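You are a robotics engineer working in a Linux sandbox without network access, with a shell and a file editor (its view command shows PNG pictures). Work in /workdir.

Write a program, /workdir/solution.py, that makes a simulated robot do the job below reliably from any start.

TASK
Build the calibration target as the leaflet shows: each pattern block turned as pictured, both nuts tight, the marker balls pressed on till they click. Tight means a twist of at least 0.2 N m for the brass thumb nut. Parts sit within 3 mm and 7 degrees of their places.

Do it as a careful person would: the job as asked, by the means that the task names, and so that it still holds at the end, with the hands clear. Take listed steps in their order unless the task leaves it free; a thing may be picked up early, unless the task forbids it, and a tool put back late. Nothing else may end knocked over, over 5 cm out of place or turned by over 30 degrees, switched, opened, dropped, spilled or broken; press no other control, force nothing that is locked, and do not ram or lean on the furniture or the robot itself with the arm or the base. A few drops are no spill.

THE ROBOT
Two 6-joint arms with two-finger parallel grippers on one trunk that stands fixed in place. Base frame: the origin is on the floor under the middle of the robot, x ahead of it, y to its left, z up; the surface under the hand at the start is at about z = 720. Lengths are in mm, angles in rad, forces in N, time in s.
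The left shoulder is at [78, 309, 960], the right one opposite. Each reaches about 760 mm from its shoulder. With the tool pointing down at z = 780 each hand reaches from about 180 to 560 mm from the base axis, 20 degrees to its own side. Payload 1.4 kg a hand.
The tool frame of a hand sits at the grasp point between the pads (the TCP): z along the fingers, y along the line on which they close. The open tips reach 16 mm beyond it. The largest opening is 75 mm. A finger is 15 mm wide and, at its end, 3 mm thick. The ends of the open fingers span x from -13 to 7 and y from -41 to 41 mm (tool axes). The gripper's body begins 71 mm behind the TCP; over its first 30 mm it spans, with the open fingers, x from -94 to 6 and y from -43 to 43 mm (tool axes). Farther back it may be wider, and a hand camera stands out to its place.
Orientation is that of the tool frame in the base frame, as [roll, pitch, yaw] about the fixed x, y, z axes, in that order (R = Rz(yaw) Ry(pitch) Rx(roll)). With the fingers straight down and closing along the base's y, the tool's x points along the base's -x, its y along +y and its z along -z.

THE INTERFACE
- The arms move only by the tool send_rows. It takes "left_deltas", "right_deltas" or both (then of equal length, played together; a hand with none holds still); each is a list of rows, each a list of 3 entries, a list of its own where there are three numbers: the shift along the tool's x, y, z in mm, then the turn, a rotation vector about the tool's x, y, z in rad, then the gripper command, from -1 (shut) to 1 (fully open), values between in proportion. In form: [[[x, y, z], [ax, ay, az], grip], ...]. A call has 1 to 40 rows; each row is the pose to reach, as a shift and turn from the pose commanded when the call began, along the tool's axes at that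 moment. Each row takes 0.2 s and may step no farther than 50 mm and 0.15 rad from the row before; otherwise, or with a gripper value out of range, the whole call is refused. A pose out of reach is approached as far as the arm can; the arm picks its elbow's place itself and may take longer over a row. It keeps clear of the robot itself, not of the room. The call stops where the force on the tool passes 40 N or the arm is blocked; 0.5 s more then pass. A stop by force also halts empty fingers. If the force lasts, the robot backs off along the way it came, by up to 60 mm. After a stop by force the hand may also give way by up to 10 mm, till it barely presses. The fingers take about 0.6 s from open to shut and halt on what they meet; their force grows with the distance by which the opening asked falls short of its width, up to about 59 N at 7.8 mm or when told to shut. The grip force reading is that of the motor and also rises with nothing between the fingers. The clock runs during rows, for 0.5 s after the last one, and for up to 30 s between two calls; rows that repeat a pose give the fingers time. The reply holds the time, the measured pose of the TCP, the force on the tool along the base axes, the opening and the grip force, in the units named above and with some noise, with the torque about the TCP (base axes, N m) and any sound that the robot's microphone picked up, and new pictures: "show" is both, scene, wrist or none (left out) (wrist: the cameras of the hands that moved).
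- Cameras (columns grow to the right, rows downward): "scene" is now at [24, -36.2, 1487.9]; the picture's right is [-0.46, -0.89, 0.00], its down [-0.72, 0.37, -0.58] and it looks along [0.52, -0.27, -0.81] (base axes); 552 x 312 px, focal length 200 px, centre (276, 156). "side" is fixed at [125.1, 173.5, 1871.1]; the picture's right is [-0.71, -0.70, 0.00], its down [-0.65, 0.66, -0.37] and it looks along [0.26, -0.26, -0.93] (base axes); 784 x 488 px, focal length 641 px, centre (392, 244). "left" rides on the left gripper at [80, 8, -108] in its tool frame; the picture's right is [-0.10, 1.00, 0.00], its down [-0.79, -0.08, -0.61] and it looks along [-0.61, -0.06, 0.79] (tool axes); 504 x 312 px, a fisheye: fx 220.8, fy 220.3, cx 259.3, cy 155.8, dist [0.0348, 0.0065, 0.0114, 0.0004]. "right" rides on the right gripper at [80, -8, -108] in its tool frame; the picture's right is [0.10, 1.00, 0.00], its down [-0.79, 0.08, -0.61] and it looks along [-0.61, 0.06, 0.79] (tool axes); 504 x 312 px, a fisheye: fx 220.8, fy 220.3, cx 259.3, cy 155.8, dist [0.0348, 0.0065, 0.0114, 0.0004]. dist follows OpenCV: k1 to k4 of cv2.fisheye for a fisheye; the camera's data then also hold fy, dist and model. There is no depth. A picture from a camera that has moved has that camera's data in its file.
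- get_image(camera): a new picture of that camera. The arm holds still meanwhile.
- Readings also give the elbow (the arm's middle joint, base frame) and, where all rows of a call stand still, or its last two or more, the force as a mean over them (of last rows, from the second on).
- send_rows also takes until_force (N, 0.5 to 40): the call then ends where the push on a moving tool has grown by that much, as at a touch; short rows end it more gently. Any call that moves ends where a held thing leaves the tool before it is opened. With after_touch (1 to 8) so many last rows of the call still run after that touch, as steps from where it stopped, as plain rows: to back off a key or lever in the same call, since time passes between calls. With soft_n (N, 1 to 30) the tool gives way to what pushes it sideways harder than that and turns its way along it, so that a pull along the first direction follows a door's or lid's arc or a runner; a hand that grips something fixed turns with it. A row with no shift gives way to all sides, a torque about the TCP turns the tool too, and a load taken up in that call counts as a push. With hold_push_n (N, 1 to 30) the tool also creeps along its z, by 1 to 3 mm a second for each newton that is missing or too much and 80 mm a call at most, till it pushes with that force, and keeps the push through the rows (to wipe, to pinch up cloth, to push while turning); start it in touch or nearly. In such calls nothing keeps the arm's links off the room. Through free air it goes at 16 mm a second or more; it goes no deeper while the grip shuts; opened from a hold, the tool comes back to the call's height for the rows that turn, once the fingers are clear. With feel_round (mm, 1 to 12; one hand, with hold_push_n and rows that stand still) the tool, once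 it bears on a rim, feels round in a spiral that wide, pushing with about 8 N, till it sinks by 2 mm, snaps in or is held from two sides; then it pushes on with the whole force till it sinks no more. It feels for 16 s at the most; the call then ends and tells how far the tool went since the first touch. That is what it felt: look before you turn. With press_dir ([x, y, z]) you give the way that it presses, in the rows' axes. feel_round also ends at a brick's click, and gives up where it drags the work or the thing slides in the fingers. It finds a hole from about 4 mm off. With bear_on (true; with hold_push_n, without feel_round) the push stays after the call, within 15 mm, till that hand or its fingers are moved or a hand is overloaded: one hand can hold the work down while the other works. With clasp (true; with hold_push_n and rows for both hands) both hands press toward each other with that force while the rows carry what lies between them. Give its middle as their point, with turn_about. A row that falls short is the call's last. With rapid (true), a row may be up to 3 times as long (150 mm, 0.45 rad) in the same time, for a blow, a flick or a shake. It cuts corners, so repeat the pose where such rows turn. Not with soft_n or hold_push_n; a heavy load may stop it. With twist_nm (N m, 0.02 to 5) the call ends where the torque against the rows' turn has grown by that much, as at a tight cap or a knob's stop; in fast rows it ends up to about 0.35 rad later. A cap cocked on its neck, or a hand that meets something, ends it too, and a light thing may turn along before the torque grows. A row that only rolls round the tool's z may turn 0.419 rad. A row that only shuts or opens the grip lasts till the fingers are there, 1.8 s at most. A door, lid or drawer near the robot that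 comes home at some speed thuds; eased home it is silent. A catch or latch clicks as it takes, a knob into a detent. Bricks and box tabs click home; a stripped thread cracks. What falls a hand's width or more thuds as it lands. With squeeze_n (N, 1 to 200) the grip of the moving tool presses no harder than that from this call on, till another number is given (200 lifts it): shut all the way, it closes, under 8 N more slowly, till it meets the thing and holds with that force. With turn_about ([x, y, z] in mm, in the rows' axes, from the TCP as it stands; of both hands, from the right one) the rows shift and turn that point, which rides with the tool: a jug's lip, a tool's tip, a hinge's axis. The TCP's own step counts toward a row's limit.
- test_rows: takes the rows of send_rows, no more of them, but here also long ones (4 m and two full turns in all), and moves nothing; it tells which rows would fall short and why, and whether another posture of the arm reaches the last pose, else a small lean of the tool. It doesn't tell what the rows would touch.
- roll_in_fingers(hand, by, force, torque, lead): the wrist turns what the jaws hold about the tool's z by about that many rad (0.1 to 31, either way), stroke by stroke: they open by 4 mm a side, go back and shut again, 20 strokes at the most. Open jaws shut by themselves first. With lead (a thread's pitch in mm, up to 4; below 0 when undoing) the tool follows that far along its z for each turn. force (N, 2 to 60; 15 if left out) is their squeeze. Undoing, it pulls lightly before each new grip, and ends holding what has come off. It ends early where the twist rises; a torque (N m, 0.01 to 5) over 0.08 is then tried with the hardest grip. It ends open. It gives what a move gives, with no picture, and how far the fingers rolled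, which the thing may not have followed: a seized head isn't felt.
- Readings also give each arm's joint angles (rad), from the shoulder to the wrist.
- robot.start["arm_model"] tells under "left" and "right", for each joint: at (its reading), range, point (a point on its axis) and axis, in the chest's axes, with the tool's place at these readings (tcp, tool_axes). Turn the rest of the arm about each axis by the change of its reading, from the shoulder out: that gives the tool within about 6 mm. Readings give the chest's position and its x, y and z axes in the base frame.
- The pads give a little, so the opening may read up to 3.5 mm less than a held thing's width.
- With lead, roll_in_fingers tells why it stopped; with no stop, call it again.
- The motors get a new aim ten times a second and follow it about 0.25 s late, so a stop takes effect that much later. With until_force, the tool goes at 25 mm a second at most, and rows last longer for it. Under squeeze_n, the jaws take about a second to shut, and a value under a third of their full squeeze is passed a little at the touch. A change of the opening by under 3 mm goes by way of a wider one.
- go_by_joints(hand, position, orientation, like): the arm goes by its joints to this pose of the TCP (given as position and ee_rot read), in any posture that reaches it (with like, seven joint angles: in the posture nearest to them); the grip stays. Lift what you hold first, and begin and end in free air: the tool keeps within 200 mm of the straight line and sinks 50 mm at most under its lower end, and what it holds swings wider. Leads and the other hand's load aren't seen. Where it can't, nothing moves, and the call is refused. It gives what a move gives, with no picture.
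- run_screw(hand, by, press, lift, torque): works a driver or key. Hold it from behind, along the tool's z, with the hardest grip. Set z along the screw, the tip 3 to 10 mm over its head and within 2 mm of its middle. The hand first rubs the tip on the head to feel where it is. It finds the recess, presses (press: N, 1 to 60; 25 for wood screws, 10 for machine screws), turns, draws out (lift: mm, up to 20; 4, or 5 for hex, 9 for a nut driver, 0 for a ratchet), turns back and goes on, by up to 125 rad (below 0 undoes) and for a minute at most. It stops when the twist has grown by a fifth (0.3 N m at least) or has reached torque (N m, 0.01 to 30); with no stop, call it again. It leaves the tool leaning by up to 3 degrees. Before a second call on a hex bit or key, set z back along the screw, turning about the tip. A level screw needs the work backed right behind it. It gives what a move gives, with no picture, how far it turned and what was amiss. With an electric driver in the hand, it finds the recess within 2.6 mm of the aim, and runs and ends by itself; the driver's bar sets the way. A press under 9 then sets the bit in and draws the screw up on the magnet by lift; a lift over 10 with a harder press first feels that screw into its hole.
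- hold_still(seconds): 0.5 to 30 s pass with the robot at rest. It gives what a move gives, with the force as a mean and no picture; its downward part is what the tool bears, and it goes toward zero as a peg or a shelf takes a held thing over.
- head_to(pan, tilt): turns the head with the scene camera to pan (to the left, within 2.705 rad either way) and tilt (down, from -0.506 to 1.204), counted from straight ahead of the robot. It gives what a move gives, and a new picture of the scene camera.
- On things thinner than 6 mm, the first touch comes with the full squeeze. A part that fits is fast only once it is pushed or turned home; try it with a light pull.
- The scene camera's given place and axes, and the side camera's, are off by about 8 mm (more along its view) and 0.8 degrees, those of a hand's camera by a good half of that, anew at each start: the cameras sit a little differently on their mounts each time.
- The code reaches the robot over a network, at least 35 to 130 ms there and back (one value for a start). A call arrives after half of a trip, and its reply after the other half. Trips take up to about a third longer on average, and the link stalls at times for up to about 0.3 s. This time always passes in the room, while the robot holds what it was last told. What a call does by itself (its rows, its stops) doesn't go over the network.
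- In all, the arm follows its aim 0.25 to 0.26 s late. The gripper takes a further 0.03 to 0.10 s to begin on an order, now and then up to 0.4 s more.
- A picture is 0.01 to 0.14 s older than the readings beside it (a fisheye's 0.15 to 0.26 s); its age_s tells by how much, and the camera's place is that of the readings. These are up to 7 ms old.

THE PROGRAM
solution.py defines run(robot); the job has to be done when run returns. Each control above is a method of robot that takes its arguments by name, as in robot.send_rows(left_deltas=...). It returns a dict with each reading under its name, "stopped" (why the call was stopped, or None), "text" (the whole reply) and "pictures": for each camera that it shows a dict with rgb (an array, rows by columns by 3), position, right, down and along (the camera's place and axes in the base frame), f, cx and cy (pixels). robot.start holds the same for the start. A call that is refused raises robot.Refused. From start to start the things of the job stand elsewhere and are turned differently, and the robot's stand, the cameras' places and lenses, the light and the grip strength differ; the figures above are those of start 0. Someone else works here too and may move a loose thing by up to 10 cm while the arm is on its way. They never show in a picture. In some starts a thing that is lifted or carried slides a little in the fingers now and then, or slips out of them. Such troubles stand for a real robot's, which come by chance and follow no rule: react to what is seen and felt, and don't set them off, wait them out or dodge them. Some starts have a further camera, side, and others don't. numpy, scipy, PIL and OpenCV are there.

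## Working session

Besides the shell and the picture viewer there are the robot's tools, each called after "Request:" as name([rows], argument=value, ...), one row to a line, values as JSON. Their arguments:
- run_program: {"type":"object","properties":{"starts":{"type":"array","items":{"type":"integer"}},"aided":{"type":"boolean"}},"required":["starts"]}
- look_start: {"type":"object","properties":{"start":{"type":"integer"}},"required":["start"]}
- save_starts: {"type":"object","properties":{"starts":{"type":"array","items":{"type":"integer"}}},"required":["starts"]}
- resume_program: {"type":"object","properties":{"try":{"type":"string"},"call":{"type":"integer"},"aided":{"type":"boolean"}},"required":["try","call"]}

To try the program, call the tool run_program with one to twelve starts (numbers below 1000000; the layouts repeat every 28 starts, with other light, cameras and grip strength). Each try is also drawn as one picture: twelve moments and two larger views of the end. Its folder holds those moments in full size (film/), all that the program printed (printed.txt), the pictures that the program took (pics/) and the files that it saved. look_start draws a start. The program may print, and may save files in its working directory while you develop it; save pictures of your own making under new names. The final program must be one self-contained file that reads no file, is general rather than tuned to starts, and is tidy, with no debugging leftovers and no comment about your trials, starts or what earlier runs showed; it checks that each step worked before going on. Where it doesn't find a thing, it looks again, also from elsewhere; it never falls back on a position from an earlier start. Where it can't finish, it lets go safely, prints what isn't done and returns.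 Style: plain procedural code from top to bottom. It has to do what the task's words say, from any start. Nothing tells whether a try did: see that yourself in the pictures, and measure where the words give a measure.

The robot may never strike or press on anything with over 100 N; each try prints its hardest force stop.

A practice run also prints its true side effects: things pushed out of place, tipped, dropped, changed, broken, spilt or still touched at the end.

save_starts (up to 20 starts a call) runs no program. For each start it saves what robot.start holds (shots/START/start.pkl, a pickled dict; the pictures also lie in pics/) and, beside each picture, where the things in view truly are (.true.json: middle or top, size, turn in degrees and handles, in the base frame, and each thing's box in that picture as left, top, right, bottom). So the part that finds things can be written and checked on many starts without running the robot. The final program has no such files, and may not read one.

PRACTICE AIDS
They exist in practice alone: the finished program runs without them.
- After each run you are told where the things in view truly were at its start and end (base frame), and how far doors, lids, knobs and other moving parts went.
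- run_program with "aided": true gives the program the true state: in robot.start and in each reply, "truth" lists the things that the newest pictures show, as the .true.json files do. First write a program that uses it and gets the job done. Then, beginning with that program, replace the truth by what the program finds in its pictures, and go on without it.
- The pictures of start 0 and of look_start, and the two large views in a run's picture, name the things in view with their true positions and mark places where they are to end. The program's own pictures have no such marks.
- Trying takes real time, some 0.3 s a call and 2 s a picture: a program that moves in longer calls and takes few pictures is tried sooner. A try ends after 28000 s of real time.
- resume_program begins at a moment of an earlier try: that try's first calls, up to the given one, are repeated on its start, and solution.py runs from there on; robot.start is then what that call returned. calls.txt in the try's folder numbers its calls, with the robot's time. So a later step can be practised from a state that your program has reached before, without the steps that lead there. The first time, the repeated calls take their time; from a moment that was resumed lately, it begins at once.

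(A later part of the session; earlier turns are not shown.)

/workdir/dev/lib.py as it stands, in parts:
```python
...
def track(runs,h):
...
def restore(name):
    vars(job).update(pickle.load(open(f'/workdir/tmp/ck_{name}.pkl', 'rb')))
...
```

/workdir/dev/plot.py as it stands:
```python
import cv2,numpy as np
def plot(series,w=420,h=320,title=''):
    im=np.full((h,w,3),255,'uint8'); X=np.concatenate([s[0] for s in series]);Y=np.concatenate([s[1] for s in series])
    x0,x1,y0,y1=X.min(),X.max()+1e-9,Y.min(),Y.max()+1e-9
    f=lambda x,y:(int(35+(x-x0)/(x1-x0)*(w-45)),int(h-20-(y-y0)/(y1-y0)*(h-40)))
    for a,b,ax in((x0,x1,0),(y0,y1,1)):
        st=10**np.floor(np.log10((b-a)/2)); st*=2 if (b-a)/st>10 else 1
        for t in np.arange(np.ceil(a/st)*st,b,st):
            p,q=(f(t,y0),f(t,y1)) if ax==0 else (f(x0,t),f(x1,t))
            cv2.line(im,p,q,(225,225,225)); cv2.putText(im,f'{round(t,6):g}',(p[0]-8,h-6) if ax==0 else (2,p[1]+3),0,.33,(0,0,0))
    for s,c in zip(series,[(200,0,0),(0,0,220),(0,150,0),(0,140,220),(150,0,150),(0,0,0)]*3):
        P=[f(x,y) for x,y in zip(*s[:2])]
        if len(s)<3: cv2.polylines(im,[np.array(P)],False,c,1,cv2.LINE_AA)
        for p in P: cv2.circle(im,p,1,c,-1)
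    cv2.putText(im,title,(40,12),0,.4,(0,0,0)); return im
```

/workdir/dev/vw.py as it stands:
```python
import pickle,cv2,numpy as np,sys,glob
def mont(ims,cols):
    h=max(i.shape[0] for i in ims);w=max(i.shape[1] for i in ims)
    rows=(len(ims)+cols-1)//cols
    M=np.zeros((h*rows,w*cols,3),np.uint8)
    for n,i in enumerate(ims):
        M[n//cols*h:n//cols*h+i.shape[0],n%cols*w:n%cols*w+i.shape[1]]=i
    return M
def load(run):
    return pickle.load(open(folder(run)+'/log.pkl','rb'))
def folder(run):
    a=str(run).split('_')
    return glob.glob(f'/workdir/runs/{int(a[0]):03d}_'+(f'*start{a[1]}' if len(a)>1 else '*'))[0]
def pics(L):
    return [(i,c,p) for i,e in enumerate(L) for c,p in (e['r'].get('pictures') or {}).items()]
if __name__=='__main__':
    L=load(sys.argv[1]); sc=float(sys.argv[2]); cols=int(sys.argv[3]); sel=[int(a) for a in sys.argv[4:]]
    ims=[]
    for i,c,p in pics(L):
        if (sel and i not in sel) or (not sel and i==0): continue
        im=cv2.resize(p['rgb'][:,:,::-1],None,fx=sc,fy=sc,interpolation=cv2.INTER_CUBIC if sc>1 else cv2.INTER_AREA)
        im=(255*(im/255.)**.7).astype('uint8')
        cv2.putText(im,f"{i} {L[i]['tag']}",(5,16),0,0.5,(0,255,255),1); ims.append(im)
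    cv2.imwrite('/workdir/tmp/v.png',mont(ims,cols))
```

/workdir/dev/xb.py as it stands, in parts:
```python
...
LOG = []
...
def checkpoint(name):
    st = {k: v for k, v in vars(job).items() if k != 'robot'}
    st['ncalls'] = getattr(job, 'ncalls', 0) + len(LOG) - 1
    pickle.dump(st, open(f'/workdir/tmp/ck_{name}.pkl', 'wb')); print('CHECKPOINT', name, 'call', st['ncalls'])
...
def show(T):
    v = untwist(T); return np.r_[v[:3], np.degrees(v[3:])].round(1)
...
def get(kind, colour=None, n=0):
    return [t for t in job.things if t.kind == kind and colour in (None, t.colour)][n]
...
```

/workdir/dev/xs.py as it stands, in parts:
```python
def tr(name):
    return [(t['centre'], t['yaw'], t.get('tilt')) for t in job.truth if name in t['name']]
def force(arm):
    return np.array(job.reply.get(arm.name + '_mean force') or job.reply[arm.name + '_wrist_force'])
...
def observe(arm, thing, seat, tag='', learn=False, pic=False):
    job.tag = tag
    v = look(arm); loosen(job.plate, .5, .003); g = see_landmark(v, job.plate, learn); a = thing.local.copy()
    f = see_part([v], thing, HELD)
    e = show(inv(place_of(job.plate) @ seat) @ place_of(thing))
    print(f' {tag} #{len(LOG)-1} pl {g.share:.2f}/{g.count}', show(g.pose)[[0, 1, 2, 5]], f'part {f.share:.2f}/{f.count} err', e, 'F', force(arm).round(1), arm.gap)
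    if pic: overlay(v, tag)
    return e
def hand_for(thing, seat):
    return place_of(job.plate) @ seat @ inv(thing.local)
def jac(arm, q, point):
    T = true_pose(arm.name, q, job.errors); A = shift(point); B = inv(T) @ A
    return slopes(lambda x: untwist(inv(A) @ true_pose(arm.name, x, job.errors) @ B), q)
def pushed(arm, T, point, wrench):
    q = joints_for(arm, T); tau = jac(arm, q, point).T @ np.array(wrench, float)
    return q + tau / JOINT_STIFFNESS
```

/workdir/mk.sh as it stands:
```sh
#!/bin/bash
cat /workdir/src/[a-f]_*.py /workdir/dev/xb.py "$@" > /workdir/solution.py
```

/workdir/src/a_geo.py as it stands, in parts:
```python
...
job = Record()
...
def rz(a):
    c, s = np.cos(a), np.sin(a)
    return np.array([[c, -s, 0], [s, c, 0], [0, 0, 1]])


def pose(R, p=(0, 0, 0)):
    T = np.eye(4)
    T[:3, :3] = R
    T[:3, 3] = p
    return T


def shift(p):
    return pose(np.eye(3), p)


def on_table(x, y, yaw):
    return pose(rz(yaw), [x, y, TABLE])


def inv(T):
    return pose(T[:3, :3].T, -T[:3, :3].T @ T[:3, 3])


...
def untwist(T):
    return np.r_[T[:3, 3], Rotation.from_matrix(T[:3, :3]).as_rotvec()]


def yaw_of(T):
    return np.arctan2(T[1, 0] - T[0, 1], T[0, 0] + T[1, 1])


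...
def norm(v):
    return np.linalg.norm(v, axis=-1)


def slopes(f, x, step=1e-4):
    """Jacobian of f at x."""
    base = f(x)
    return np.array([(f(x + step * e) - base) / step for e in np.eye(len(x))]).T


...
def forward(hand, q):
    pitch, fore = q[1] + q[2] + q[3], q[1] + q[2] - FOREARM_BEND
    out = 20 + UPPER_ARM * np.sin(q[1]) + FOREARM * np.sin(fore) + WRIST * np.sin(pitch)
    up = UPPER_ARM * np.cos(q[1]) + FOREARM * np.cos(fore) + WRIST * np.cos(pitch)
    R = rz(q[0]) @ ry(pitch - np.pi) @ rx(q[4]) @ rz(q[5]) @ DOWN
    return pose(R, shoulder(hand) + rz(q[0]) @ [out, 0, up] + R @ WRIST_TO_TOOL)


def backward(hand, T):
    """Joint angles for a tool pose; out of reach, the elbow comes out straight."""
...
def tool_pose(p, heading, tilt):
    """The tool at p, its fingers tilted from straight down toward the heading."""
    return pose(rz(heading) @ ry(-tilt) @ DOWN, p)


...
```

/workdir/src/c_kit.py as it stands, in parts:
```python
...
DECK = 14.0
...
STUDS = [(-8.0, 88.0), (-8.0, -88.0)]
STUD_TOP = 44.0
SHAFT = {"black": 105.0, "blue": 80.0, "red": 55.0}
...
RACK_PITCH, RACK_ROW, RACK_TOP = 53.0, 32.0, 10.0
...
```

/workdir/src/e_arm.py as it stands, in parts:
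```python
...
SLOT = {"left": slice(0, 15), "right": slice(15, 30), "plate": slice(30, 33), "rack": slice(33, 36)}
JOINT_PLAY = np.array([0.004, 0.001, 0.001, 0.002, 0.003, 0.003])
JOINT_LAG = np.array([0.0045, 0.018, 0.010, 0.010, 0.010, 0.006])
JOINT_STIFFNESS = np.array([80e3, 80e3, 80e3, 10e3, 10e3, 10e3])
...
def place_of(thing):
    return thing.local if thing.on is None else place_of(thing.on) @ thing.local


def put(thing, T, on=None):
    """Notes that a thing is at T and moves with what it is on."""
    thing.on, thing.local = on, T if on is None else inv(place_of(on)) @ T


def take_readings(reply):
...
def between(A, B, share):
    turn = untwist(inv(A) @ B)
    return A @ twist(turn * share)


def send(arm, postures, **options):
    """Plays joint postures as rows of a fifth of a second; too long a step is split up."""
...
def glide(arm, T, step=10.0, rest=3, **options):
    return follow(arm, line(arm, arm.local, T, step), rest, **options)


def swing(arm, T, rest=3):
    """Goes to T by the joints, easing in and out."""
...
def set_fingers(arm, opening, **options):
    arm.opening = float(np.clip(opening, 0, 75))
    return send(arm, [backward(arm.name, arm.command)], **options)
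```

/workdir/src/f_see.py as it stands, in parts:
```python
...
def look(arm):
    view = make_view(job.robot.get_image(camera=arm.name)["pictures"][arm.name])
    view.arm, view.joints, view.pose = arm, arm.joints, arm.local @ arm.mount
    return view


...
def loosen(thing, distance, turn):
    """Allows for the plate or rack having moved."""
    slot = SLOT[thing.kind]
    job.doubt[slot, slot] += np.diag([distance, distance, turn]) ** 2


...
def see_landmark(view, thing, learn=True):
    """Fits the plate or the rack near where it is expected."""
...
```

View /workdir/tmp/v.png

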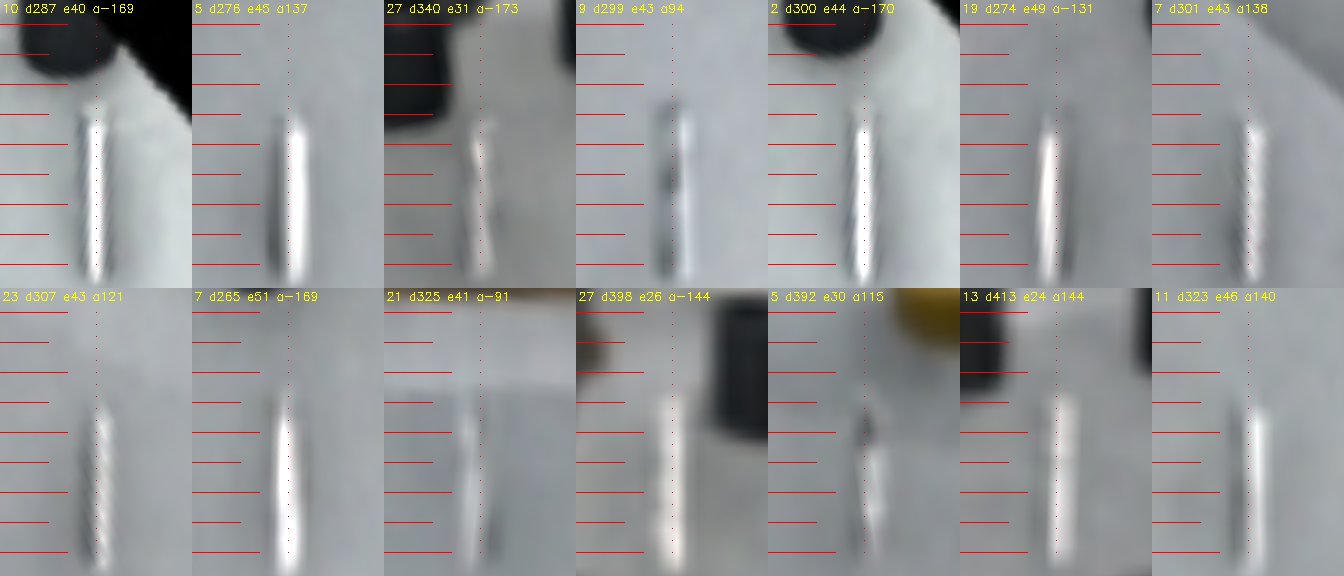

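```bash
cd /workdir && sed -i 's/^STUD_TOP = 44.0/STUD_TOP = 40.0/' src/c_kit.py && cat > dev/x3.py <<'EOF'
def main():
    restore('b'); arm = job.arms['right']; bar = get('bar')
    seat = pose(rz(np.pi), [-8, 0, DECK])
    for dx, dy, da in [(0, 0, 0), (2, 0, 0), (0, 2, 0), (-3, 0, 0), (0, -3, 0), (0, 0, 1.5), (0, 0, 0)]:
        off = pose(rz(np.radians(da)), [dx, dy, 0]); print(dx, dy, da)
        glide(arm, hand_for(bar, seat @ shift(Z * 30)), 6, rest=0)
        glide(arm, hand_for(bar, seat @ off @ shift(Z * 60)), 6, rest=0)
        glide(arm, hand_for(bar, seat @ off @ shift(Z * 31)), 2)
        observe(arm, bar, seat, 'above')
        glide(arm, hand_for(bar, seat @ off @ shift(Z * 12)), 2)
        observe(arm, bar, seat, 'down')
    glide(arm, hand_for(bar, seat @ shift(Z * -4)), 2)
    observe(arm, bar, seat, 'home')
    set_fingers(arm, 34); put(bar, place_of(job.plate) @ seat, job.plate)
    glide(arm, shift(Z * 80) @ arm.local); observe(arm, bar, seat, 'free', True, True); print(tr('bar'))
    checkpoint('c')
EOF
./mk.sh dev/xs.py dev/x3.py
```

```text
(no output)
```

Request:
resume_program(try="011_start0", call=46, aided=true)

```text
start 0: the program ran to its end; ended at 165 s after 47 calls; force stops 0; side effects: none; picture: runs/012_start0/film.png
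truly, at the start (base frame, mm): green pattern block middle [347.0, -465.0, 732.0], turned 56.0 degrees; white pattern block middle [650.0, -399.0, 732.0], turned 141.0 degrees; orange pattern block middle [371.0, -94.0, 732.0], turned -137.0 degrees; purple pattern block middle [461.0, -332.0, 732.0], turned -144.0 degrees; yellow pattern block middle [353.0, -226.0, 732.0], turned 154.0 degrees; striped scale bar middle [311.0, 26.0, 727.0], turned 96.0 degrees; round bubble level middle [518.0, -382.0, 729.0], turned 163.0 degrees; blue marker post middle [594.0, 195.0, 773.0], turned -2.0 degrees; red marker post middle [597.0, 301.0, 761.0], turned -2.0 degrees; black marker post middle [590.0, 89.0, 786.0], turned -2.0 degrees; red marker post middle [596.0, 248.0, 761.0], turned -2.0 degrees; blue marker post middle [592.0, 142.0, 773.0], turned -2.0 degrees; brass thumb nut middle [348.0, -158.0, 728.0], turned -36.0 degrees; brass thumb nut middle [561.0, -293.0, 728.0], turned -4.0 degrees; marker ball middle [534.0, 303.0, 744.0], turned -2.0 degrees; marker ball middle [532.0, 250.0, 744.0], turned -2.0 degrees
truly, at the end (base frame, mm): green pattern block middle [347.0, -465.0, 732.0], turned 56.0 degrees; white pattern block middle [650.0, -399.0, 732.0], turned 141.0 degrees; orange pattern block middle [371.0, -94.0, 732.0], turned -137.0 degrees; purple pattern block middle [461.0, -332.0, 732.0], turned -144.0 degrees; yellow pattern block middle [353.0, -226.0, 732.0], turned 154.0 degrees; striped scale bar middle [521.0, -102.0, 745.0], turned 90.0 degrees; round bubble level middle [518.0, -382.0, 729.0], turned 163.0 degrees; blue marker post middle [594.0, 195.0, 773.0], turned -2.0 degrees; red marker post middle [597.0, 301.0, 761.0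], turned -2.0 degrees; black marker post middle [590.0, 89.0, 786.0], turned -2.0 degrees; red marker post middle [596.0, 248.0, 761.0], turned -2.0 degrees; blue marker post middle [592.0, 142.0, 773.0], turned -2.0 degrees; brass thumb nut middle [348.0, -158.0, 728.0], turned -36.0 degrees; brass thumb nut middle [561.0, -293.0, 728.0], turned -4.0 degrees; marker ball middle [534.0, 303.0, 744.0], turned -2.0 degrees; marker ball middle [532.0, 250.0, 744.0], turned -2.0 degrees
0 0 0
 above #4 pl 0.98/819 [ 544.8 -102.6  720.4   -0.1] part 0.83/305 err [ 0.3 -3.6 34.2 -0.7  0.2  0.2] F [-2.2 -1.1 -1.2] 21.3
 down #6 pl 0.99/853 [ 544.5 -102.9  719.9   -0.1] part 0.87/316 err [ 0.   0.5 12.2 -0.1  0.1  0.2] F [-0.1  0.6  1. ] 21.3
2 0 0
 above #10 pl 1.00/815 [ 544.  -100.4  720.8    0.2] part 0.83/306 err [ 2.3 -0.  27.  -0.3 -0.1  0.2] F [ 4.6  2.3 -1.6] 21.3
 down #12 pl 1.00/816 [ 543.8 -100.   719.1    0.1] part 0.83/305 err [ 3.1  0.5 25.2 -0.2 -0.3  0.3] F [4.9 2.2 7.4] 21.3
0 2 0
 above #16 pl 1.00/799 [ 544.1 -102.1  719.9   -0.1] part 0.82/299 err [ 2.1  0.4 25.5 -0.1 -0.3  0.1] F [-4.5 -2.1  1.5] 21.3
 down #18 pl 1.00/834 [ 544.7 -103.   719.4   -0.1] part 0.80/295 err [ 1.  -0.1 18.9 -4.3  0.6  0.4] F [-3.2 -1.2  4.4] 21.7
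-3 0 0
 above #22 pl 0.99/825 [ 543.7 -103.3  719.8   -0.1] part 0.80/298 err [ 1.   4.2 28.3  0.2  1.2 -0.4] F [-0.3  0.   0.8] 21.7
 down #24 pl 0.98/834 [ 543.2 -100.7  719.3    0.2] part 0.79/303 err [-4.2  2.9 25.6 -0.3  2.9 -0.5] F [ 0.1 -0.4  5.5] 21.7
0 -3 0
 above #28 pl 0.97/758 [ 543.7 -103.   720.1   -0.2] part 0.80/307 err [ 6.6  0.1 25.4 -0.   1.7 -0. ] F [-2.2 -1.   0.7] 21.7
 down #30 pl 0.97/773 [ 544.2 -102.8  719.2   -0.1] part 0.80/312 err [ 3.8  0.4 25.1 -0.2  2.6 -0.5] F [1.9 2.  5.6] 21.7
0 0 1.5
 above #34 pl 0.98/817 [ 544.3 -102.7  720.    -0.1] part 0.81/315 err [ 5.   4.  25.5  0.   1.6  1.1] F [2.2 1.4 1. ] 21.7
 down #36 pl 0.98/804 [ 544.1 -103.3  719.2   -0. ] part 0.79/308 err [ 0.8  0.9 25.  -0.3  2.6  1. ] F [-1.8 -0.7  5. ] 21.7
0 0 0
 above #40 pl 0.98/803 [ 543.9 -103.   719.9   -0.1] part 0.80/313 err [ 7.6  5.8 25.8  0.2  1.6 -0.3] F [-0.6  0.2  0.8] 21.7
 down #42 pl 0.98/821 [ 544.1 -102.9  719.3   -0.1] part 0.80/312 err [ 4.7  3.9 25.1 -0.3  2.3 -0.5] F [-0.1  0.3  5.8] 21.7
 home #44 pl 0.98/794 [ 544.  -103.2  718.1   -0. ] part 0.81/314 err [ 3.   2.8 25.1 -0.3  3.  -0.7] F [-2.9 -0.5  9.8] 21.7
 free #47 pl 0.97/697 [ 543.6 -101.4  720.3    0.1] part 0.09/31 err [ 0. -0. -0.  0.  0. -0.] F [ 2.6  1.  -1.2] 33.4
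[([521.0, -102.0, 745.0], 90.0, 90)]
CHECKPOINT c call 93
```

```bash
cd /workdir && python3 - <<'EOF'
exec(open('dev/lib.py').read())
np.set_printoptions(precision=0)
o=track([10,11,12],'right'); p=o[15]
for e in o[16:]:
    if len(e[1])>11: print(e[0].ljust(6),len(e[1]),'ramp',(e[1][-1]-e[1][1])*1e3,'lag',(e[1][-1]-e[2])*1e3, e[2]*1e3,e[3]['clock']-p[3]['clock'])
    p=e
print(o[-4][3]['text'])
EOF
```

```text
b36    17 ramp [ -12.  -62.  144. -118.   20.    9.] lag [ -2. -16.  20. -16.  -2.   4.] [ 470. 1324.  480. 1320.   17. 1105.] 4.0
above  15 ramp [ -3.  19.  37. -49.  -8.  -0.] lag [ -4.  30. -16.   5. -10.   2.] [ 466. 1333.  554. 1244.    7. 1109.] 3.8999999999999915
down   14 ramp [  10.  -28.  119. -106.   21.    5.] lag [  3. -13. -11.   8.   1.  -1.] [ 471. 1307.  542. 1283.   15. 1111.] 3.3999999999999915
down   18 ramp [  -0.  -12.  140. -105.   21.    9.] lag [-4. 14. -0. -4.  6.  6.] [ 470. 1345.  478. 1321.    7. 1108.] 4.200000000000003
down   18 ramp [-11.  43.  -0. -39.  16.  13.] lag [ -3.  39. -60.  25.   3.   1.] [ 486. 1430.  310. 1426.  -69. 1084.] 4.200000000000003
above  12 ramp [ -0.  25.  -0. -13.  10.   6.] lag [  3.  54. -30.   2.   3.   1.] [ 490. 1450.  280. 1415.  -75. 1083.] 3.299999999999997
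down   21 ramp [-10.  60.  -0. -41.  11.  20.] lag [ -3.  37. -66.  30.   2.   1.] [ 499. 1433.  316. 1432.  -72. 1077.] 4.799999999999997
down   19 ramp [-13.  51.  -0. -36.  15.  13.] lag [ -4.  54. -98.  56.   0.   1.] [ 494. 1417.  349. 1416.  -77. 1105.] 4.400000000000006
down   19 ramp [-12.  45.   0. -38.  13.  11.] lag [ -4.  52. -93.  46.   0.   3.] [ 493. 1420.  343. 1430.  -79. 1081.] 4.399999999999977
above  12 ramp [-11.  22.   0.  -5.  12.   6.] lag [ -4.  72. -66.  18.   1.   3.] [ 494. 1435.  317. 1429.  -80. 1078.] 3.700000000000017
down   18 ramp [-11.  50.  -0. -19.  12.  10.] lag [ -5.  94. -53. -10.   7.   8.] [ 496. 1444.  303. 1426.  -88. 1074.] 5.0
home   12 ramp [   0. -118.   -0.  118.    0.    0.] lag [   4.   42. -124.   67.   -8.   -4.] [ 501. 1300.  374. 1516. -115. 1058.] 3.0
clock: 155.4
left_position: [355.3, 480.5, 940.2]
left_ee_rot: [3.093, -0.059, -3.067]
left_wrist_force: [-1.5, 0.0, 0.5]
left_mean force: [-0.3, -0.34, 0.02]
left_torque: [0.01, -0.02, 0.03]
left_finger_gap: 74.9
left_grasp_force: 0.1
left_joint angles: [-0.468, 0.482, 0.0, 1.395, 1.302, 1.639, -0.393]
left_elbow: [187.1, 364.1, 1193.8]
right_position: [527.9, -107.3, 774.9]
right_ee_rot: [-3.138, -0.089, -1.569]
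right_wrist_force: [-0.1, 0.8, 5.6]
right_mean force: [-0.06, 0.28, 5.82]
right_torque: [0.22, 0.03, 0.01]
right_finger_gap: 21.7
right_grasp_force: 34.8
right_joint angles: [0.494, 1.454, 0.0, 0.279, 1.449, 1.651, -1.079]
right_elbow: [309.1, -166.2, 990.9]
right joints allow a turn about the tool's z of: [0.0, -0.873]
chest position: [-0.0, -0.1, 959.9]
chest axes: [[1.0, 0.0, 0.0001], [0.0, 1.0, 0.0], [-0.0001, 0.0, 1.0]]
head pan, tilt: [-0.478, 0.949]
```

```bash
cd /workdir && cat > dev/t3.py <<'EOF'
exec(open('dev/lib.py').read())
def taus(o,h):
    A=[];B=[]
    for tag,Q,q,r in o:
        T=forward(h,q); J=slopes(lambda x: untwist(shift(-T[:3,3])@forward(h,x)@inv(T)@shift(T[:3,3])),q)
        w=np.r_[r.get(h+'_mean force') or r[h+'_wrist_force'],np.array(r[h+'_torque'])*1e3]
        A.append((Q[-1]-q)*1e3);B.append(-J.T@w/1e3)
    return np.array(A),np.array(B)
if __name__=='__main__':
    S=[taus(track(['9_0'],'right'),'right'),taus(track([10,11],'right'),'right'),taus(track(['9_28'],'right'),'right')]
    cv2.imwrite('tmp/v.png',mont([plot([(A[:,j],B[:,j],0) for A,B in S],title=f'j{j} lag mrad vs Nm') for j in range(6)],3))
    for A,B in S: print(np.array([np.polyfit(A[:,j],B[:,j],1)*[1e3,1] for j in range(6)]).T)
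EOF
python3 dev/t3.py
```

```text
[[18.14 20.31 32.05 11.22  2.72  4.04]
 [ 0.03 -0.1  -0.19 -0.18  0.02 -0.02]]
[[ 47.2    2.33  68.14 -74.24  -0.13  11.19]
 [ -0.04  -0.04  -0.08  -0.24  -0.01   0.02]]
[[21.53 31.95 39.09 11.55  2.87  5.38]
 [ 0.01 -0.18 -0.26 -0.24  0.01 -0.01]]
```

View /workdir/tmp/v.png

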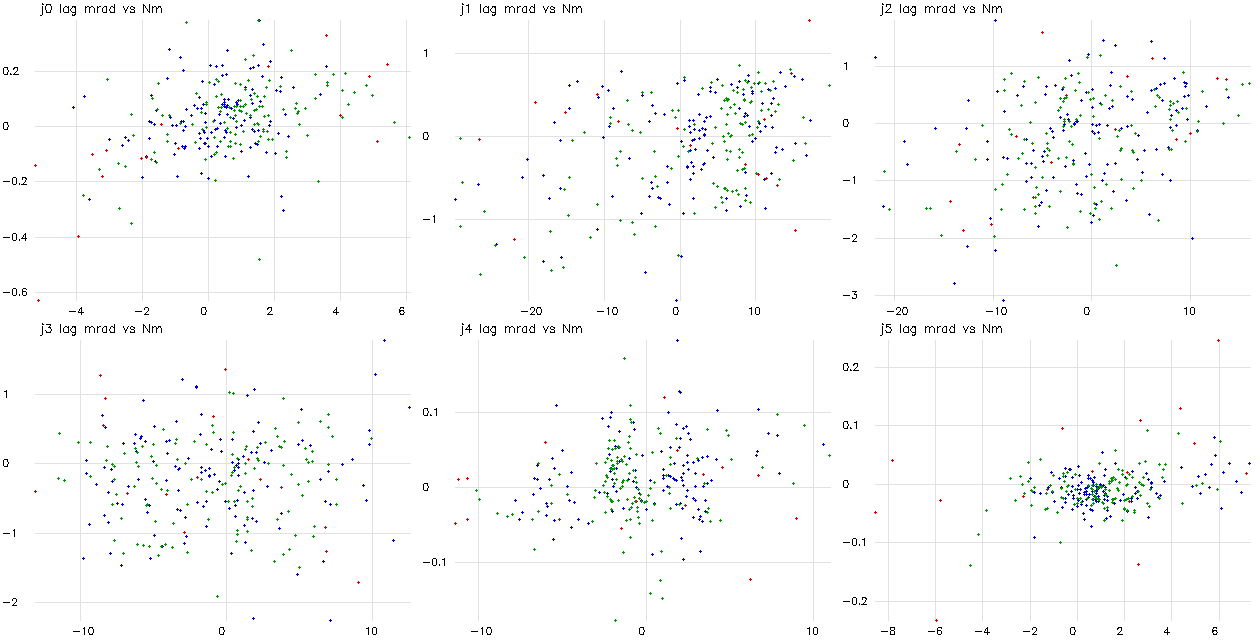

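```bash
cd /workdir && cat dev/e1.py && python3 - <<'EOF'
__name__='x'
exec(open('dev/t3.py').read())
o=track(['9_0'],'right'); A,B=taus(o,'right')
M=np.c_[A,np.ones(len(A))]; c=np.linalg.lstsq(M,B,rcond=None)[0]; print((c*1e3).T.round(0)); print(B.std(0),(B-M@c).std(0)); print(np.corrcoef((B-M@c).T))
np.set_printoptions(precision=1)
for k in list(range(3,12))+list(range(44,64)):
    e=o[k]; F=rz(-e[2][0])@np.array(e[3].get('right_mean force') or e[3]['right_wrist_force'])
    print(e[0],len(e[1]),'cmd',(e[1][-1]-o[2][1][-1])[1:4]*1e3,'q',(e[2]-o[2][1][-1])[1:4]*1e3,'F',F,B[k,1:4])
EOF
```

```text
def main():
    h='right'
    rng=np.random.default_rng(1)
    move(h,at([400,-150,900],0,0))
    T0=at([510,-108,790],12,20); q0=ik(h,T0)[0]
    move(h,T0,show='wrist',tag='init',hold=6)
    for j,a in [(3,.003),(4,.004),(1,.003)]:
        for k in list(range(1,11))+list(range(9,-1,-1)):
            q=q0.copy(); q[j]+=a*k
            move(h,fk(h,q),show='wrist',quiet=True,tag=f'j{j}',hold=5)
    amp=np.array([.012,.025,.02,.02,.02,.02])
    for per in (1,2):
        for k in range(8):
            T=T0.copy(); T[:3,3]+=rng.uniform(-3,3,3); q=ik(h,T)[0]
            n=12 if per==1 else 8
            path(h,[fk(h,q+amp*np.array([1,1,-1,1,1,1])*(-1)**m*(1-m/n)*(1.5 if per==1 else 1)) for m in range(n) for _ in range(per)]+[T]*5,show='wrist',tag=f'dither{per}')
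    for st in (1,3):
      for k in range(8):
        T=T0.copy(); T[:2,3]+=rng.uniform(-3,3,2); U=T.copy(); U[2,3]+=25
        move(h,U,quiet=True); move(h,T,step=st,hold=5,show='wrist',tag=f'down{st}',quiet=True)
    move(h,U,quiet=True)
    for k in range(16):
        U[2,3]-=2; move(h,U,step=1,hold=4,show='wrist',tag=f'stepdown',quiet=True)
[[ 20.   0.   1.  -0.  -2.   5.  22.]
 [-37.  16.  97.  93.  17.  23.  30.]
 [-66. -16. 137. 158.  25.  37.  -1.]
 [-47. -27.  93. 117.  16.  27. -16.]
 [ 12.  -0.  -0.  -1.   3.   1.  13.]
 [ -6.   0.   0.   1.   1.   2. -12.]]
[0.12 0.58 0.88 0.68 0.05 0.03] [0.12 0.41 0.71 0.54 0.04 0.02]
[[ 1.    0.06  0.13  0.16  0.9  -0.21]
 [ 0.06  1.    0.98  0.95  0.07  0.21]
 [ 0.13  0.98  1.    0.99  0.12  0.17]
 [ 0.16  0.95  0.99  1.    0.15  0.14]
 [ 0.9   0.07  0.12  0.15  1.   -0.26]
 [-0.21  0.21  0.17  0.14 -0.26  1.  ]]
j3 6 cmd [-0.  0.  3.] q [-12.1   6.6   0.9] F [-3.4 -0.4  0.2] [-0.4 -1.  -0.8]
j3 6 cmd [ 0. -0.  6.] q [-12.4   7.5   0.2] F [1.2 0.  0.6] [0.5 0.5 0.3]
j3 6 cmd [-0. -0.  9.] q [-12.7   8.9   2.2] F [-2.4 -0.3  0.5] [-0.1 -0.6 -0.5]
j3 6 cmd [-0.  0. 12.] q [-12.5   8.6   2.4] F [-2.3 -0.5  0.4] [-0.2 -0.6 -0.5]
j3 6 cmd [ 0. -0. 15.] q [-8.7  1.4 17.7] F [-4.5 -0.5  0.6] [-0.4 -1.2 -1. ]
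j3 6 cmd [ 0. -0. 18.] q [-8.6  1.6 17.4] F [-0.4 -0.3  0.7] [ 0.2  0.  -0.1]
j3 6 cmd [ 0. -0. 21.] q [-9.   3.7 15.7] F [ 1.4 -0.4  1. ] [0.7 0.7 0.3]
j3 6 cmd [ 0. -0. 24.] q [-9.2  4.  17.5] F [-0.9 -0.6  0.6] [ 0.1 -0.1 -0.2]
j3 6 cmd [ 0. -0. 27.] q [-9.6  4.7 17.2] F [1.  0.1 0.7] [0.5 0.5 0.3]
j1 6 cmd [ 9. -0. -3.] q [ -1.   10.5 -12.4] F [-1.3  0.   0.4] [-0.  -0.3 -0.3]
j1 6 cmd [12. -0. -3.] q [ -0.1   8.9 -11.6] F [0.4 0.1 0.5] [0.3 0.2 0.1]
j1 6 cmd [15. -0. -3.] q [ 4.3  4.8 -3. ] F [-2.3 -0.   0.9] [ 0.1 -0.5 -0.5]
j1 6 cmd [18. -0. -3.] q [ 4.5  4.9 -3.2] F [-2.6  0.1  0.7] [-0.2 -0.7 -0.6]
j1 6 cmd [21. -0. -3.] q [ 4.9  4.6 -5.3] F [1.3 0.  1. ] [0.7 0.6 0.3]
j1 6 cmd [24. -0. -3.] q [ 7.3  6.2 -4.3] F [-3.6 -0.1  0.9] [-0.2 -0.9 -0.9]
j1 6 cmd [27. -0. -3.] q [ 9.7  3.9 -2.4] F [-1.4 -0.4  1. ] [ 0.2 -0.2 -0.4]
j1 6 cmd [30. -0. -3.] q [14.8  6.1 -6.8] F [-2.8 -0.1  1. ] [-0.1 -0.7 -0.7]
j1 6 cmd [27. -0. -3.] q [15.8  4.2 -3.8] F [-0.6 -0.1  0.5] [ 0.1 -0.1 -0.2]
j1 6 cmd [24. -0. -3.] q [15.2  5.3 -4.3] F [-4.7 -0.1  0.2] [-0.7 -1.4 -1.1]
j1 6 cmd [21. -0. -3.] q [14.9  0.   2.2] F [-5.5 -0.1  0.2] [-0.9 -1.7 -1.4]
j1 6 cmd [18. -0. -3.] q [ 14.6   9.5 -12.8] F [ 1.9  0.2 -0.3] [0.2 0.6 0.5]
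j1 6 cmd [15. -0. -3.] q [16.4  4.6 -4.8] F [-3.3 -0.1 -0.5] [-0.8 -1.2 -0.8]
j1 6 cmd [12. -0. -3.] q [14.9  1.  -1.6] F [-3.8 -0.3 -0.2] [-0.7 -1.2 -0.9]
j1 6 cmd [ 9. -0. -3.] q [14.1  1.6 -1.5] F [-2.6 -0.1 -1.1] [-0.9 -1.1 -0.6]
j1 6 cmd [ 6. -0. -3.] q [14.9 -1.2  2.5] F [-2.3 -0.3 -0.8] [-0.7 -0.9 -0.5]
j1 6 cmd [ 3. -0. -3.] q [13.2  0.5  0.4] F [ 2.4 -0.  -1. ] [-0.   0.5  0.6]
j1 6 cmd [ 0. -0. -3.] q [14.7 -2.4 -1. ] F [ 4.6  0.1 -0.3] [0.6 1.4 1.1]
dither1 17 cmd [ 8.4 -7.3 -4.1] q [ 12.5 -10.8   0.8] F [-4.4  0.1 -0. ] [-0.7 -1.3 -1. ]
dither1 17 cmd [ 10.4 -18.    4.6] q [ 13.  -20.2  12.6] F [-3.6  0.2 -0.3] [-0.7 -1.2 -0.8]
```

```bash
cd /workdir && cat > dev/x4.py <<'EOF'
def main():
    arm = job.arms['right']; np.set_printoptions(precision=1)
    T = tool_pose([430, -60, 800], .57, .2)
    swing(arm, T); q0 = backward('right', arm.command)
    def go(tag, q, n=4):
        send(arm, [q] * n); F = rz(-q0[0]) @ force(arm)
        print(tag, (arm.joints - q0) * 1e3, (rz(-q0[0]) @ (arm.local[:3, 3] - T[:3, 3])), 'F', F)
    for k in range(4): go('zero', q0)
    for k in range(3):
        take_readings(job.robot.send_rows(right_deltas=[[[0, 0, 0], [0, 0, 0], 1]] * 4)); print('exact', (arm.joints - q0) * 1e3, rz(-q0[0]) @ force(arm))
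    for k in range(5): go('tiny', q0 + [0, 1e-5 * k, 0, 0, 0, 0])
    for k in range(5): go('small', q0 + [0, 3e-4 * k, 0, 0, 0, 0])
    for k in range(5): go('j0', q0 + [1e-3 * k, 0, 0, 0, 0, 0])
    for k in range(5): go('j1', q0 + [0, 3e-3 * (k % 2), 0, 0, 0, 0], 1)
    for k in range(4):
        take_readings(job.robot.hold_still(seconds=.5)); print('still', (arm.joints - q0) * 1e3, rz(-q0[0]) @ force(arm))
EOF
./mk.sh dev/xs.py dev/x4.py
```

```text
(no output)
```

Request:
run_program(starts=[0], aided=true)

```text
start 0: the program ran to its end; ended at 42 s after 32 calls; force stops 0; side effects: none; picture: runs/013_start0/film.png
truly, at the start (base frame, mm): green pattern block middle [347.0, -465.0, 732.0], turned 56.0 degrees; white pattern block middle [650.0, -399.0, 732.0], turned 141.0 degrees; orange pattern block middle [371.0, -94.0, 732.0], turned -137.0 degrees; purple pattern block middle [461.0, -332.0, 732.0], turned -144.0 degrees; yellow pattern block middle [353.0, -226.0, 732.0], turned 154.0 degrees; striped scale bar middle [311.0, 26.0, 727.0], turned 96.0 degrees; round bubble level middle [518.0, -382.0, 729.0], turned 163.0 degrees; blue marker post middle [594.0, 195.0, 773.0], turned -2.0 degrees; red marker post middle [597.0, 301.0, 761.0], turned -2.0 degrees; black marker post middle [590.0, 89.0, 786.0], turned -2.0 degrees; red marker post middle [596.0, 248.0, 761.0], turned -2.0 degrees; blue marker post middle [592.0, 142.0, 773.0], turned -2.0 degrees; brass thumb nut middle [348.0, -158.0, 728.0], turned -36.0 degrees; brass thumb nut middle [561.0, -293.0, 728.0], turned -4.0 degrees; marker ball middle [534.0, 303.0, 744.0], turned -2.0 degrees; marker ball middle [532.0, 250.0, 744.0], turned -2.0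 degrees
truly, at the end (base frame, mm): green pattern block middle [347.0, -465.0, 732.0], turned 56.0 degrees; white pattern block middle [650.0, -399.0, 732.0], turned 141.0 degrees; orange pattern block middle [371.0, -94.0, 732.0], turned -137.0 degrees; purple pattern block middle [461.0, -332.0, 732.0], turned -144.0 degrees; yellow pattern block middle [353.0, -226.0, 732.0], turned 154.0 degrees; striped scale bar middle [311.0, 26.0, 727.0], turned 96.0 degrees; round bubble level middle [518.0, -382.0, 729.0], turned 163.0 degrees; blue marker post middle [594.0, 195.0, 773.0], turned -2.0 degrees; red marker post middle [597.0, 301.0, 761.0], turned -2.0 degrees; black marker post middle [590.0, 89.0, 786.0], turned -2.0 degrees; red marker post middle [596.0, 248.0, 761.0], turned -2.0 degrees; blue marker post middle [592.0, 142.0, 773.0], turned -2.0 degrees; brass thumb nut middle [348.0, -158.0, 728.0], turned -36.0 degrees; brass thumb nut middle [561.0, -293.0, 728.0], turned -4.0 degrees; marker ball middle [534.0, 303.0, 744.0], turned -2.0 degrees; marker ball middle [532.0, 250.0, 744.0], turned -2.0 degrees
zero [-2.9 -5.7 -8.1  6.9  5.6 -5. ] [ 5.1 -0.1 -0.9] F [-3.2 -0.4  0.6]
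zero [-2.9 -5.6 -8.   6.6  5.6 -5. ] [ 5.1 -0.1 -1. ] F [-3.1 -0.3  0.9]
zero [-2.7 -5.3 -8.4  6.7  5.5 -5.2] [ 5.1 -0.  -1. ] F [-2.9 -0.5  0.8]
zero [-2.4 -5.5 -8.2  6.6  5.5 -5.5] [ 5.1  0.1 -1. ] F [-3.  -0.3  0.8]
exact [-2.4 -5.5 -8.2  6.6  5.5 -5.5] [-2.9 -0.5  0.7]
exact [-2.  -5.3 -8.   6.3  4.8 -3.9] [-2.7 -0.2  0.6]
exact [-1.8 -5.1 -8.4  6.5  4.8 -4.1] [-2.7 -0.4  0.6]
tiny [-1.8 -5.1 -8.4  6.5  4.8 -4.1] [ 5.2  0.2 -1.1] F [-2.7 -0.2  0.8]
tiny [-1.7 -4.7 -8.6  6.4  4.7 -4.3] [ 5.2  0.3 -1.2] F [-2.8 -0.1  0.7]
tiny [-1.7 -4.7 -8.6  6.4  4.7 -4.3] [ 5.2  0.3 -1.2] F [-2.4 -0.2  0.8]
tiny [-1.7 -4.7 -8.6  6.4  4.7 -4.3] [ 5.2  0.3 -1.2] F [-2.5  0.1  0.6]
tiny [-1.3 -5.5 -6.8  5.3  4.6 -4.6] [ 5.   0.5 -1.3] F [-2.4  0.3  0.7]
small [-2.1 -7.4 -3.6  2.1  4.8 -3.9] [ 5.   0.1 -1.2] F [-2.1 -0.2  0.5]
small [-1.9 -5.3 -7.2  5.5  4.8 -4. ] [ 5.   0.2 -1.3] F [-1.9 -0.1  0.6]
small [-1.8 -5.6 -6.6  5.2  4.8 -4.2] [ 4.9  0.2 -1.3] F [-2.  -0.4  0.7]
small [-1.6 -6.7 -3.3  1.   4.7 -4.3] [ 5.   0.3 -1.6] F [ 1.1 -0.3  0.5]
small [-1.8 -6.6 -2.6  0.2  4.7 -4.2] [ 4.9  0.2 -1.8] F [ 0.5 -0.   0.9]
j0 [-1.7 -6.9 -2.1 -0.   4.7 -4.3] [ 4.9  0.3 -1.8] F [ 0.6 -0.3  0.8]
j0 [-1.2 -6.9 -2.4  0.3  4.6 -4.8] [ 4.9  0.5 -1.7] F [0.5 0.2 0.5]
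j0 [-1.3 -6.2 -3.3  1.5  6.7  0.3] [ 4.8  0.6 -1.8] F [-1.4 -0.3  0.9]
j0 [-0.7 -6.4 -2.9  1.3  6.6 -0.3] [ 4.7  0.8 -1.8] F [ 0.7 -0.3  0.8]
j0 [-0.6 -6.6 -2.2  0.8  6.5 -0.4] [ 4.7  0.9 -1.9] F [ 0.3 -0.3  0.7]
j1 [-3.1 -5.6 -2.6  0.3  5.6  0. ] [ 4.8 -0.4 -2.2] F [ 1.4 -0.4  1.8]
j1 [-1.9 -5.3 -4.5  2.8  5.8  0.9] [ 4.7  0.1 -1.9] F [ 1.  -0.7  0.3]
j1 [-1.2 -6.4 -2.9  1.3  3.7  0.2] [ 4.7  0.1 -1.8] F [ 1.3 -0.5  0.1]
j1 [-1.3 -6.3 -1.5 -0.3  3.7  0.2] [ 4.6  0.1 -2.2] F [1.  0.3 0.3]
j1 [-1.2 -6.7 -1.  -0.2  3.7  0.1] [ 4.5  0.1 -2.1] F [1.2 0.9 1.2]
still [-1.2 -6.6 -0.9 -0.5  3.7  0.1] [1.5 0.1 0.5]
still [-1.  -6.9 -0.3 -0.8  3.6 -0. ] [ 1.  -0.2  0.5]
still [-1.  -6.7 -0.2 -1.1  3.6 -0. ] [ 0.9 -0.3  0.5]
still [-1.2 -6.9  0.2 -1.3  3.7  0.2] [ 0.9 -0.5  0.5]
```

```bash
cd /workdir && python3 - <<'EOF'
import re
s=open('src/e_arm.py').read()
s=s.replace("JOINT_LAG = np.array([0.0045, 0.018, 0.010, 0.010, 0.010, 0.006])","JOINT_LAG = np.array([0.003, 0.012, 0.0, 0.0, 0.0, 0.0])")
open('src/e_arm.py','w').write(s)
EOF
cat >> dev/xs.py <<'EOF'
def see_plate(arm, tag='', thing=None, learn=True):
    thing = thing or job.plate; job.tag = tag
    v = look(arm); g = see_landmark(v, thing, learn)
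    print(f' {tag} #{len(LOG)-1} {thing.kind} {g.share:.2f}/{g.count}', show(g.pose), 'F', force(arm).round(1), arm.gap)
    return v
def drag(arm, thing, grip, goals, pull=10, opening=32):
    arm.opening = opening
    for up, st in ((70, 0), (25, 6), (0, 3)):
        T = shift(Z * up) @ place_of(thing) @ grip
        glide(arm, T, st) if st else swing(arm, T)
        v = see_plate(arm, 'app', thing, up > 0); print('   rel', (inv(place_of(thing)) @ arm.local)[:3, 3] - grip[:3, 3])
    set_fingers(arm, 0, squeeze_n=200); see_plate(arm, 'grip', thing, False)
    for goal in goals:
        A = place_of(thing); rel = inv(A) @ arm.local; d = goal[:3, 3] - A[:3, 3]; d[2] = 0
        F = d / norm(d) * pull; n = int(max(norm(d), 150 * abs(yaw_of(inv(A) @ goal))) / 5) + 1
        Ts = [A @ rel] * 4 + [between(A, goal, (k + 1) / n) @ rel for k in range(n)] + [goal @ rel] * 7
        sh = [.25, .5, .75, 1] + [1] * (n + 3) + [.75, .5, .25, 0]
        send(arm, [pushed(arm, T, T[:3, 3], np.r_[F * s, 0, 0, 0]) for T, s in zip(Ts, sh)][:-4])
        print('   pulled', show(arm.local @ inv(rel)), force(arm), ((backward(arm.name, arm.command) - arm.joints) * 1e3).round(), (jac(arm, arm.joints, arm.local[:3, 3]).T @ -np.r_[force(arm), np.array(job.reply[arm.name + '_torque']) * 1e3]).round())
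        send(arm, [pushed(arm, T, T[:3, 3], np.r_[F * s, 0, 0, 0]) for T, s in zip(Ts, sh)][-4:])
        P = arm.local @ inv(rel); job.errors[SLOT[thing.kind]] = [*P[:2, 3], yaw_of(P)]; loosen(thing, 8, .08)
        e, D = job.errors.copy(), job.doubt.copy()
        see_plate(arm, 'dragged', thing, False); P = place_of(thing); job.errors[SLOT[thing.kind]] = [*P[:2, 3], yaw_of(P)]
    send(arm, [arm.joints]); set_fingers(arm, opening)
    glide(arm, shift(Z * 70) @ arm.local); see_plate(arm, 'after', thing)
EOF
cat > dev/x5.py <<'EOF'
def main():
    restore('a'); arm = job.arms['right']
    for a in job.arms.values(): a.lag = JOINT_LAG.copy()
    grip = tool_pose([-62, -23, DECK + .5], 0, .35) @ shift([-6, 0, -17])
    drag(arm, job.plate, grip, [on_table(485, -100, 0)])
    checkpoint('d')
    drag(arm, job.plate, grip, [on_table(430, -100, 0), on_table(430, -100, .35), on_table(430, -100, .7), on_table(430, -100, .8)])
    swing(arm, tool_pose([370, -300, 930], 0, 0))
    arm = job.arms['left']
    grip = tool_pose([RACK_ROW, 53, RACK_TOP + 3], 0, .3) @ shift([-6, 0, -17])
    drag(arm, job.rack, grip, [shift([-40, 55, 0]) @ place_of(job.rack)], 3, 40)
EOF
./mk.sh dev/xs.py dev/x5.py
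```

```text
(no output)
```

Request:
resume_program(try="010_start0", call=28, aided=true)

```text
start 0: the program ran to its end; ended at 148 s after 55 calls; force stops 0; side effects: none; picture: runs/014_start0/film.png
truly, at the start (base frame, mm): green pattern block middle [347.0, -465.0, 732.0], turned 56.0 degrees; white pattern block middle [650.0, -399.0, 732.0], turned 141.0 degrees; orange pattern block middle [371.0, -94.0, 732.0], turned -137.0 degrees; purple pattern block middle [461.0, -332.0, 732.0], turned -144.0 degrees; yellow pattern block middle [353.0, -226.0, 732.0], turned 154.0 degrees; striped scale bar middle [311.0, 26.0, 727.0], turned 96.0 degrees; round bubble level middle [518.0, -382.0, 729.0], turned 163.0 degrees; blue marker post middle [594.0, 195.0, 773.0], turned -2.0 degrees; red marker post middle [597.0, 301.0, 761.0], turned -2.0 degrees; black marker post middle [590.0, 89.0, 786.0], turned -2.0 degrees; red marker post middle [596.0, 248.0, 761.0], turned -2.0 degrees; blue marker post middle [592.0, 142.0, 773.0], turned -2.0 degrees; brass thumb nut middle [348.0, -158.0, 728.0], turned -36.0 degrees; brass thumb nut middle [561.0, -293.0, 728.0], turned -4.0 degrees; marker ball middle [534.0, 303.0, 744.0], turned -2.0 degrees; marker ball middle [532.0, 250.0, 744.0], turned -2.0 degrees
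truly, at the end (base frame, mm): green pattern block middle [347.0, -465.0, 732.0], turned 56.0 degrees; white pattern block middle [650.0, -399.0, 732.0], turned 141.0 degrees; orange pattern block middle [320.0, -96.0, 732.0], turned -163.0 degrees; purple pattern block middle [461.0, -332.0, 732.0], turned -144.0 degrees; yellow pattern block middle [335.0, -228.0, 732.0], turned 175.0 degrees; striped scale bar middle [305.0, 26.0, 727.0], turned 93.0 degrees; round bubble level middle [518.0, -382.0, 729.0], turned 163.0 degrees; blue marker post middle [559.0, 249.0, 773.0], turned 0.0 degrees; red marker post middle [560.0, 355.0, 761.0], turned 0.0 degrees; black marker post middle [559.0, 143.0, 786.0], turned 0.0 degrees; red marker post middle [560.0, 302.0, 761.0], turned 0.0 degrees; blue marker post middle [559.0, 196.0, 773.0], turned 0.0 degrees; brass thumb nut middle [337.0, -160.0, 728.0], turned -46.0 degrees; brass thumb nut middle [561.0, -293.0, 728.0], turned -4.0 degrees; marker ball middle [496.0, 355.0, 744.0], turned 0.0 degrees; marker ball middle [496.0, 302.0, 744.0], turned 0.0 degrees
03.3  720.5    0.1    0.    -2.4] F [-0.   0.5 -2.1] 31.5
CHECKPOINT d call 43
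 app #17 plate 0.98/887 [ 502.9 -103.9  719.7    0.1    0.1   -2.5] F [-4. -2.  0.] 31.5
   rel [-2.77 -1.21 68.03]
 app #19 plate 0.99/880 [ 502.4 -103.7  720.     0.1    0.    -2.4] F [-1.1 -0.2  1.7] 31.5
   rel [ 0.85 -0.48 24.23]
 app #21 plate 0.98/824 [ 502.3 -103.3  719.9    0.1    0.1   -2.3] F [-0.3  0.   1.6] 31.5
   rel [ 0.57 -1.03  1.3 ]
 grip #23 plate 0.96/798 [ 502.2 -103.3  720.     0.     0.    -2.4] F [0.5 0.4 2. ] 12.5
   pulled [ 441.1 -100.1  721.2    0.8   -1.8   -1.8] [12.13  0.09  0.27] [ 31.  11.  49. 235. 101.  20.] [2415. 2515. 4823. 2777. 1116.  320.]
 dragged #26 plate 0.96/757 [ 444.7 -100.5  720.3    0.1    0.1   -2.4] F [ 4.4  0.5 -0.8] 12.5
   pulled [421.5 -95.7 718.2   3.2   2.6  13.5] [6.41 4.28 2.44] [  9.  23.  48. 178.  63. 124.] [ 972. 2481. 3922. 2032.  463. 1204.]
 dragged #29 plate 0.95/708 [ 434.  -106.7  720.2   -0.1   -0.1    4.9] F [-0.9  4.2  1.3] 14.8
  #30 stopped in row 24 (right hand): the held thing left the tool; the commanded pose is now the measured one
STOP stopped in row 24 (right hand): the held thing left the tool; the commanded pose is now the measured one
   pulled [408.7 -76.4 728.7   6.7   3.   37.2] [-1.2  0.6  0.2] [20. 25. -6. 24. 74. 68.] [-346.  -37. -268. -133. -118.   55.]
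 dragged #32 plate 0.10/94 [ 429.2 -122.2  713.6   -0.1    1.7   34.7] F [-3.1  0.9  2.3] 0.0
   pulled [404.6 -72.6 738.1   7.4   2.9  42. ] [-3.6 -0.4  1.3] [ 26.  47. -33.  47.  48.  79.] [ -409.  -200. -1134.  -863.  -161.   183.]
 dragged #35 plate 0.09/75 [ 416.5 -121.2  717.3   -0.3    0.8   43.9] F [-2.1  0.   0.7] 0.0
 after #39 plate 0.94/568 [ 428.  -101.9  720.1   -0.     0.    11.3] F [ 0.6 -0.1 -2. ] 31.9
 app #42 rack 0.96/219 [564.  193.6 718.1   0.3   0.2  -2.5] F [-6.4  1.3  0.3] 39.9
   rel [-0.27  3.04 74.72]
 app #44 rack 0.98/324 [564.1 194.1 718.5   0.4   0.4  -2.4] F [-1.8  0.6  0.7] 39.9
   rel [ 1.42 -0.07 26.13]
 app #46 rack 0.88/324 [564.1 193.6 719.2   0.6   0.4  -2.3] F [-1.5  0.4  0.8] 39.9
   rel [0.93 0.33 1.43]
 grip #48 rack 0.90/349 [564.3 193.7 719.1   0.5   0.4  -2.2] F [-2.3  0.8  1.4] 22.4
   pulled [528.7 250.5 718.4   0.6   0.3  -1. ] [ 7.2  -2.93 -0.93] [ 16.  -9.  29.  29.  24. -30.] [1366. 1063. 2229. 1722.  412. -243.]
 dragged #51 rack 0.70/315 [529.6 248.5 719.1   0.5   0.4  -0.4] F [ 2.   0.2 -0.9] 22.4
 after #55 rack 0.99/233 [529.7 248.1 718.9   0.2   0.2  -0.9] F [-0.6  0.3 -2. ] 40.3
```

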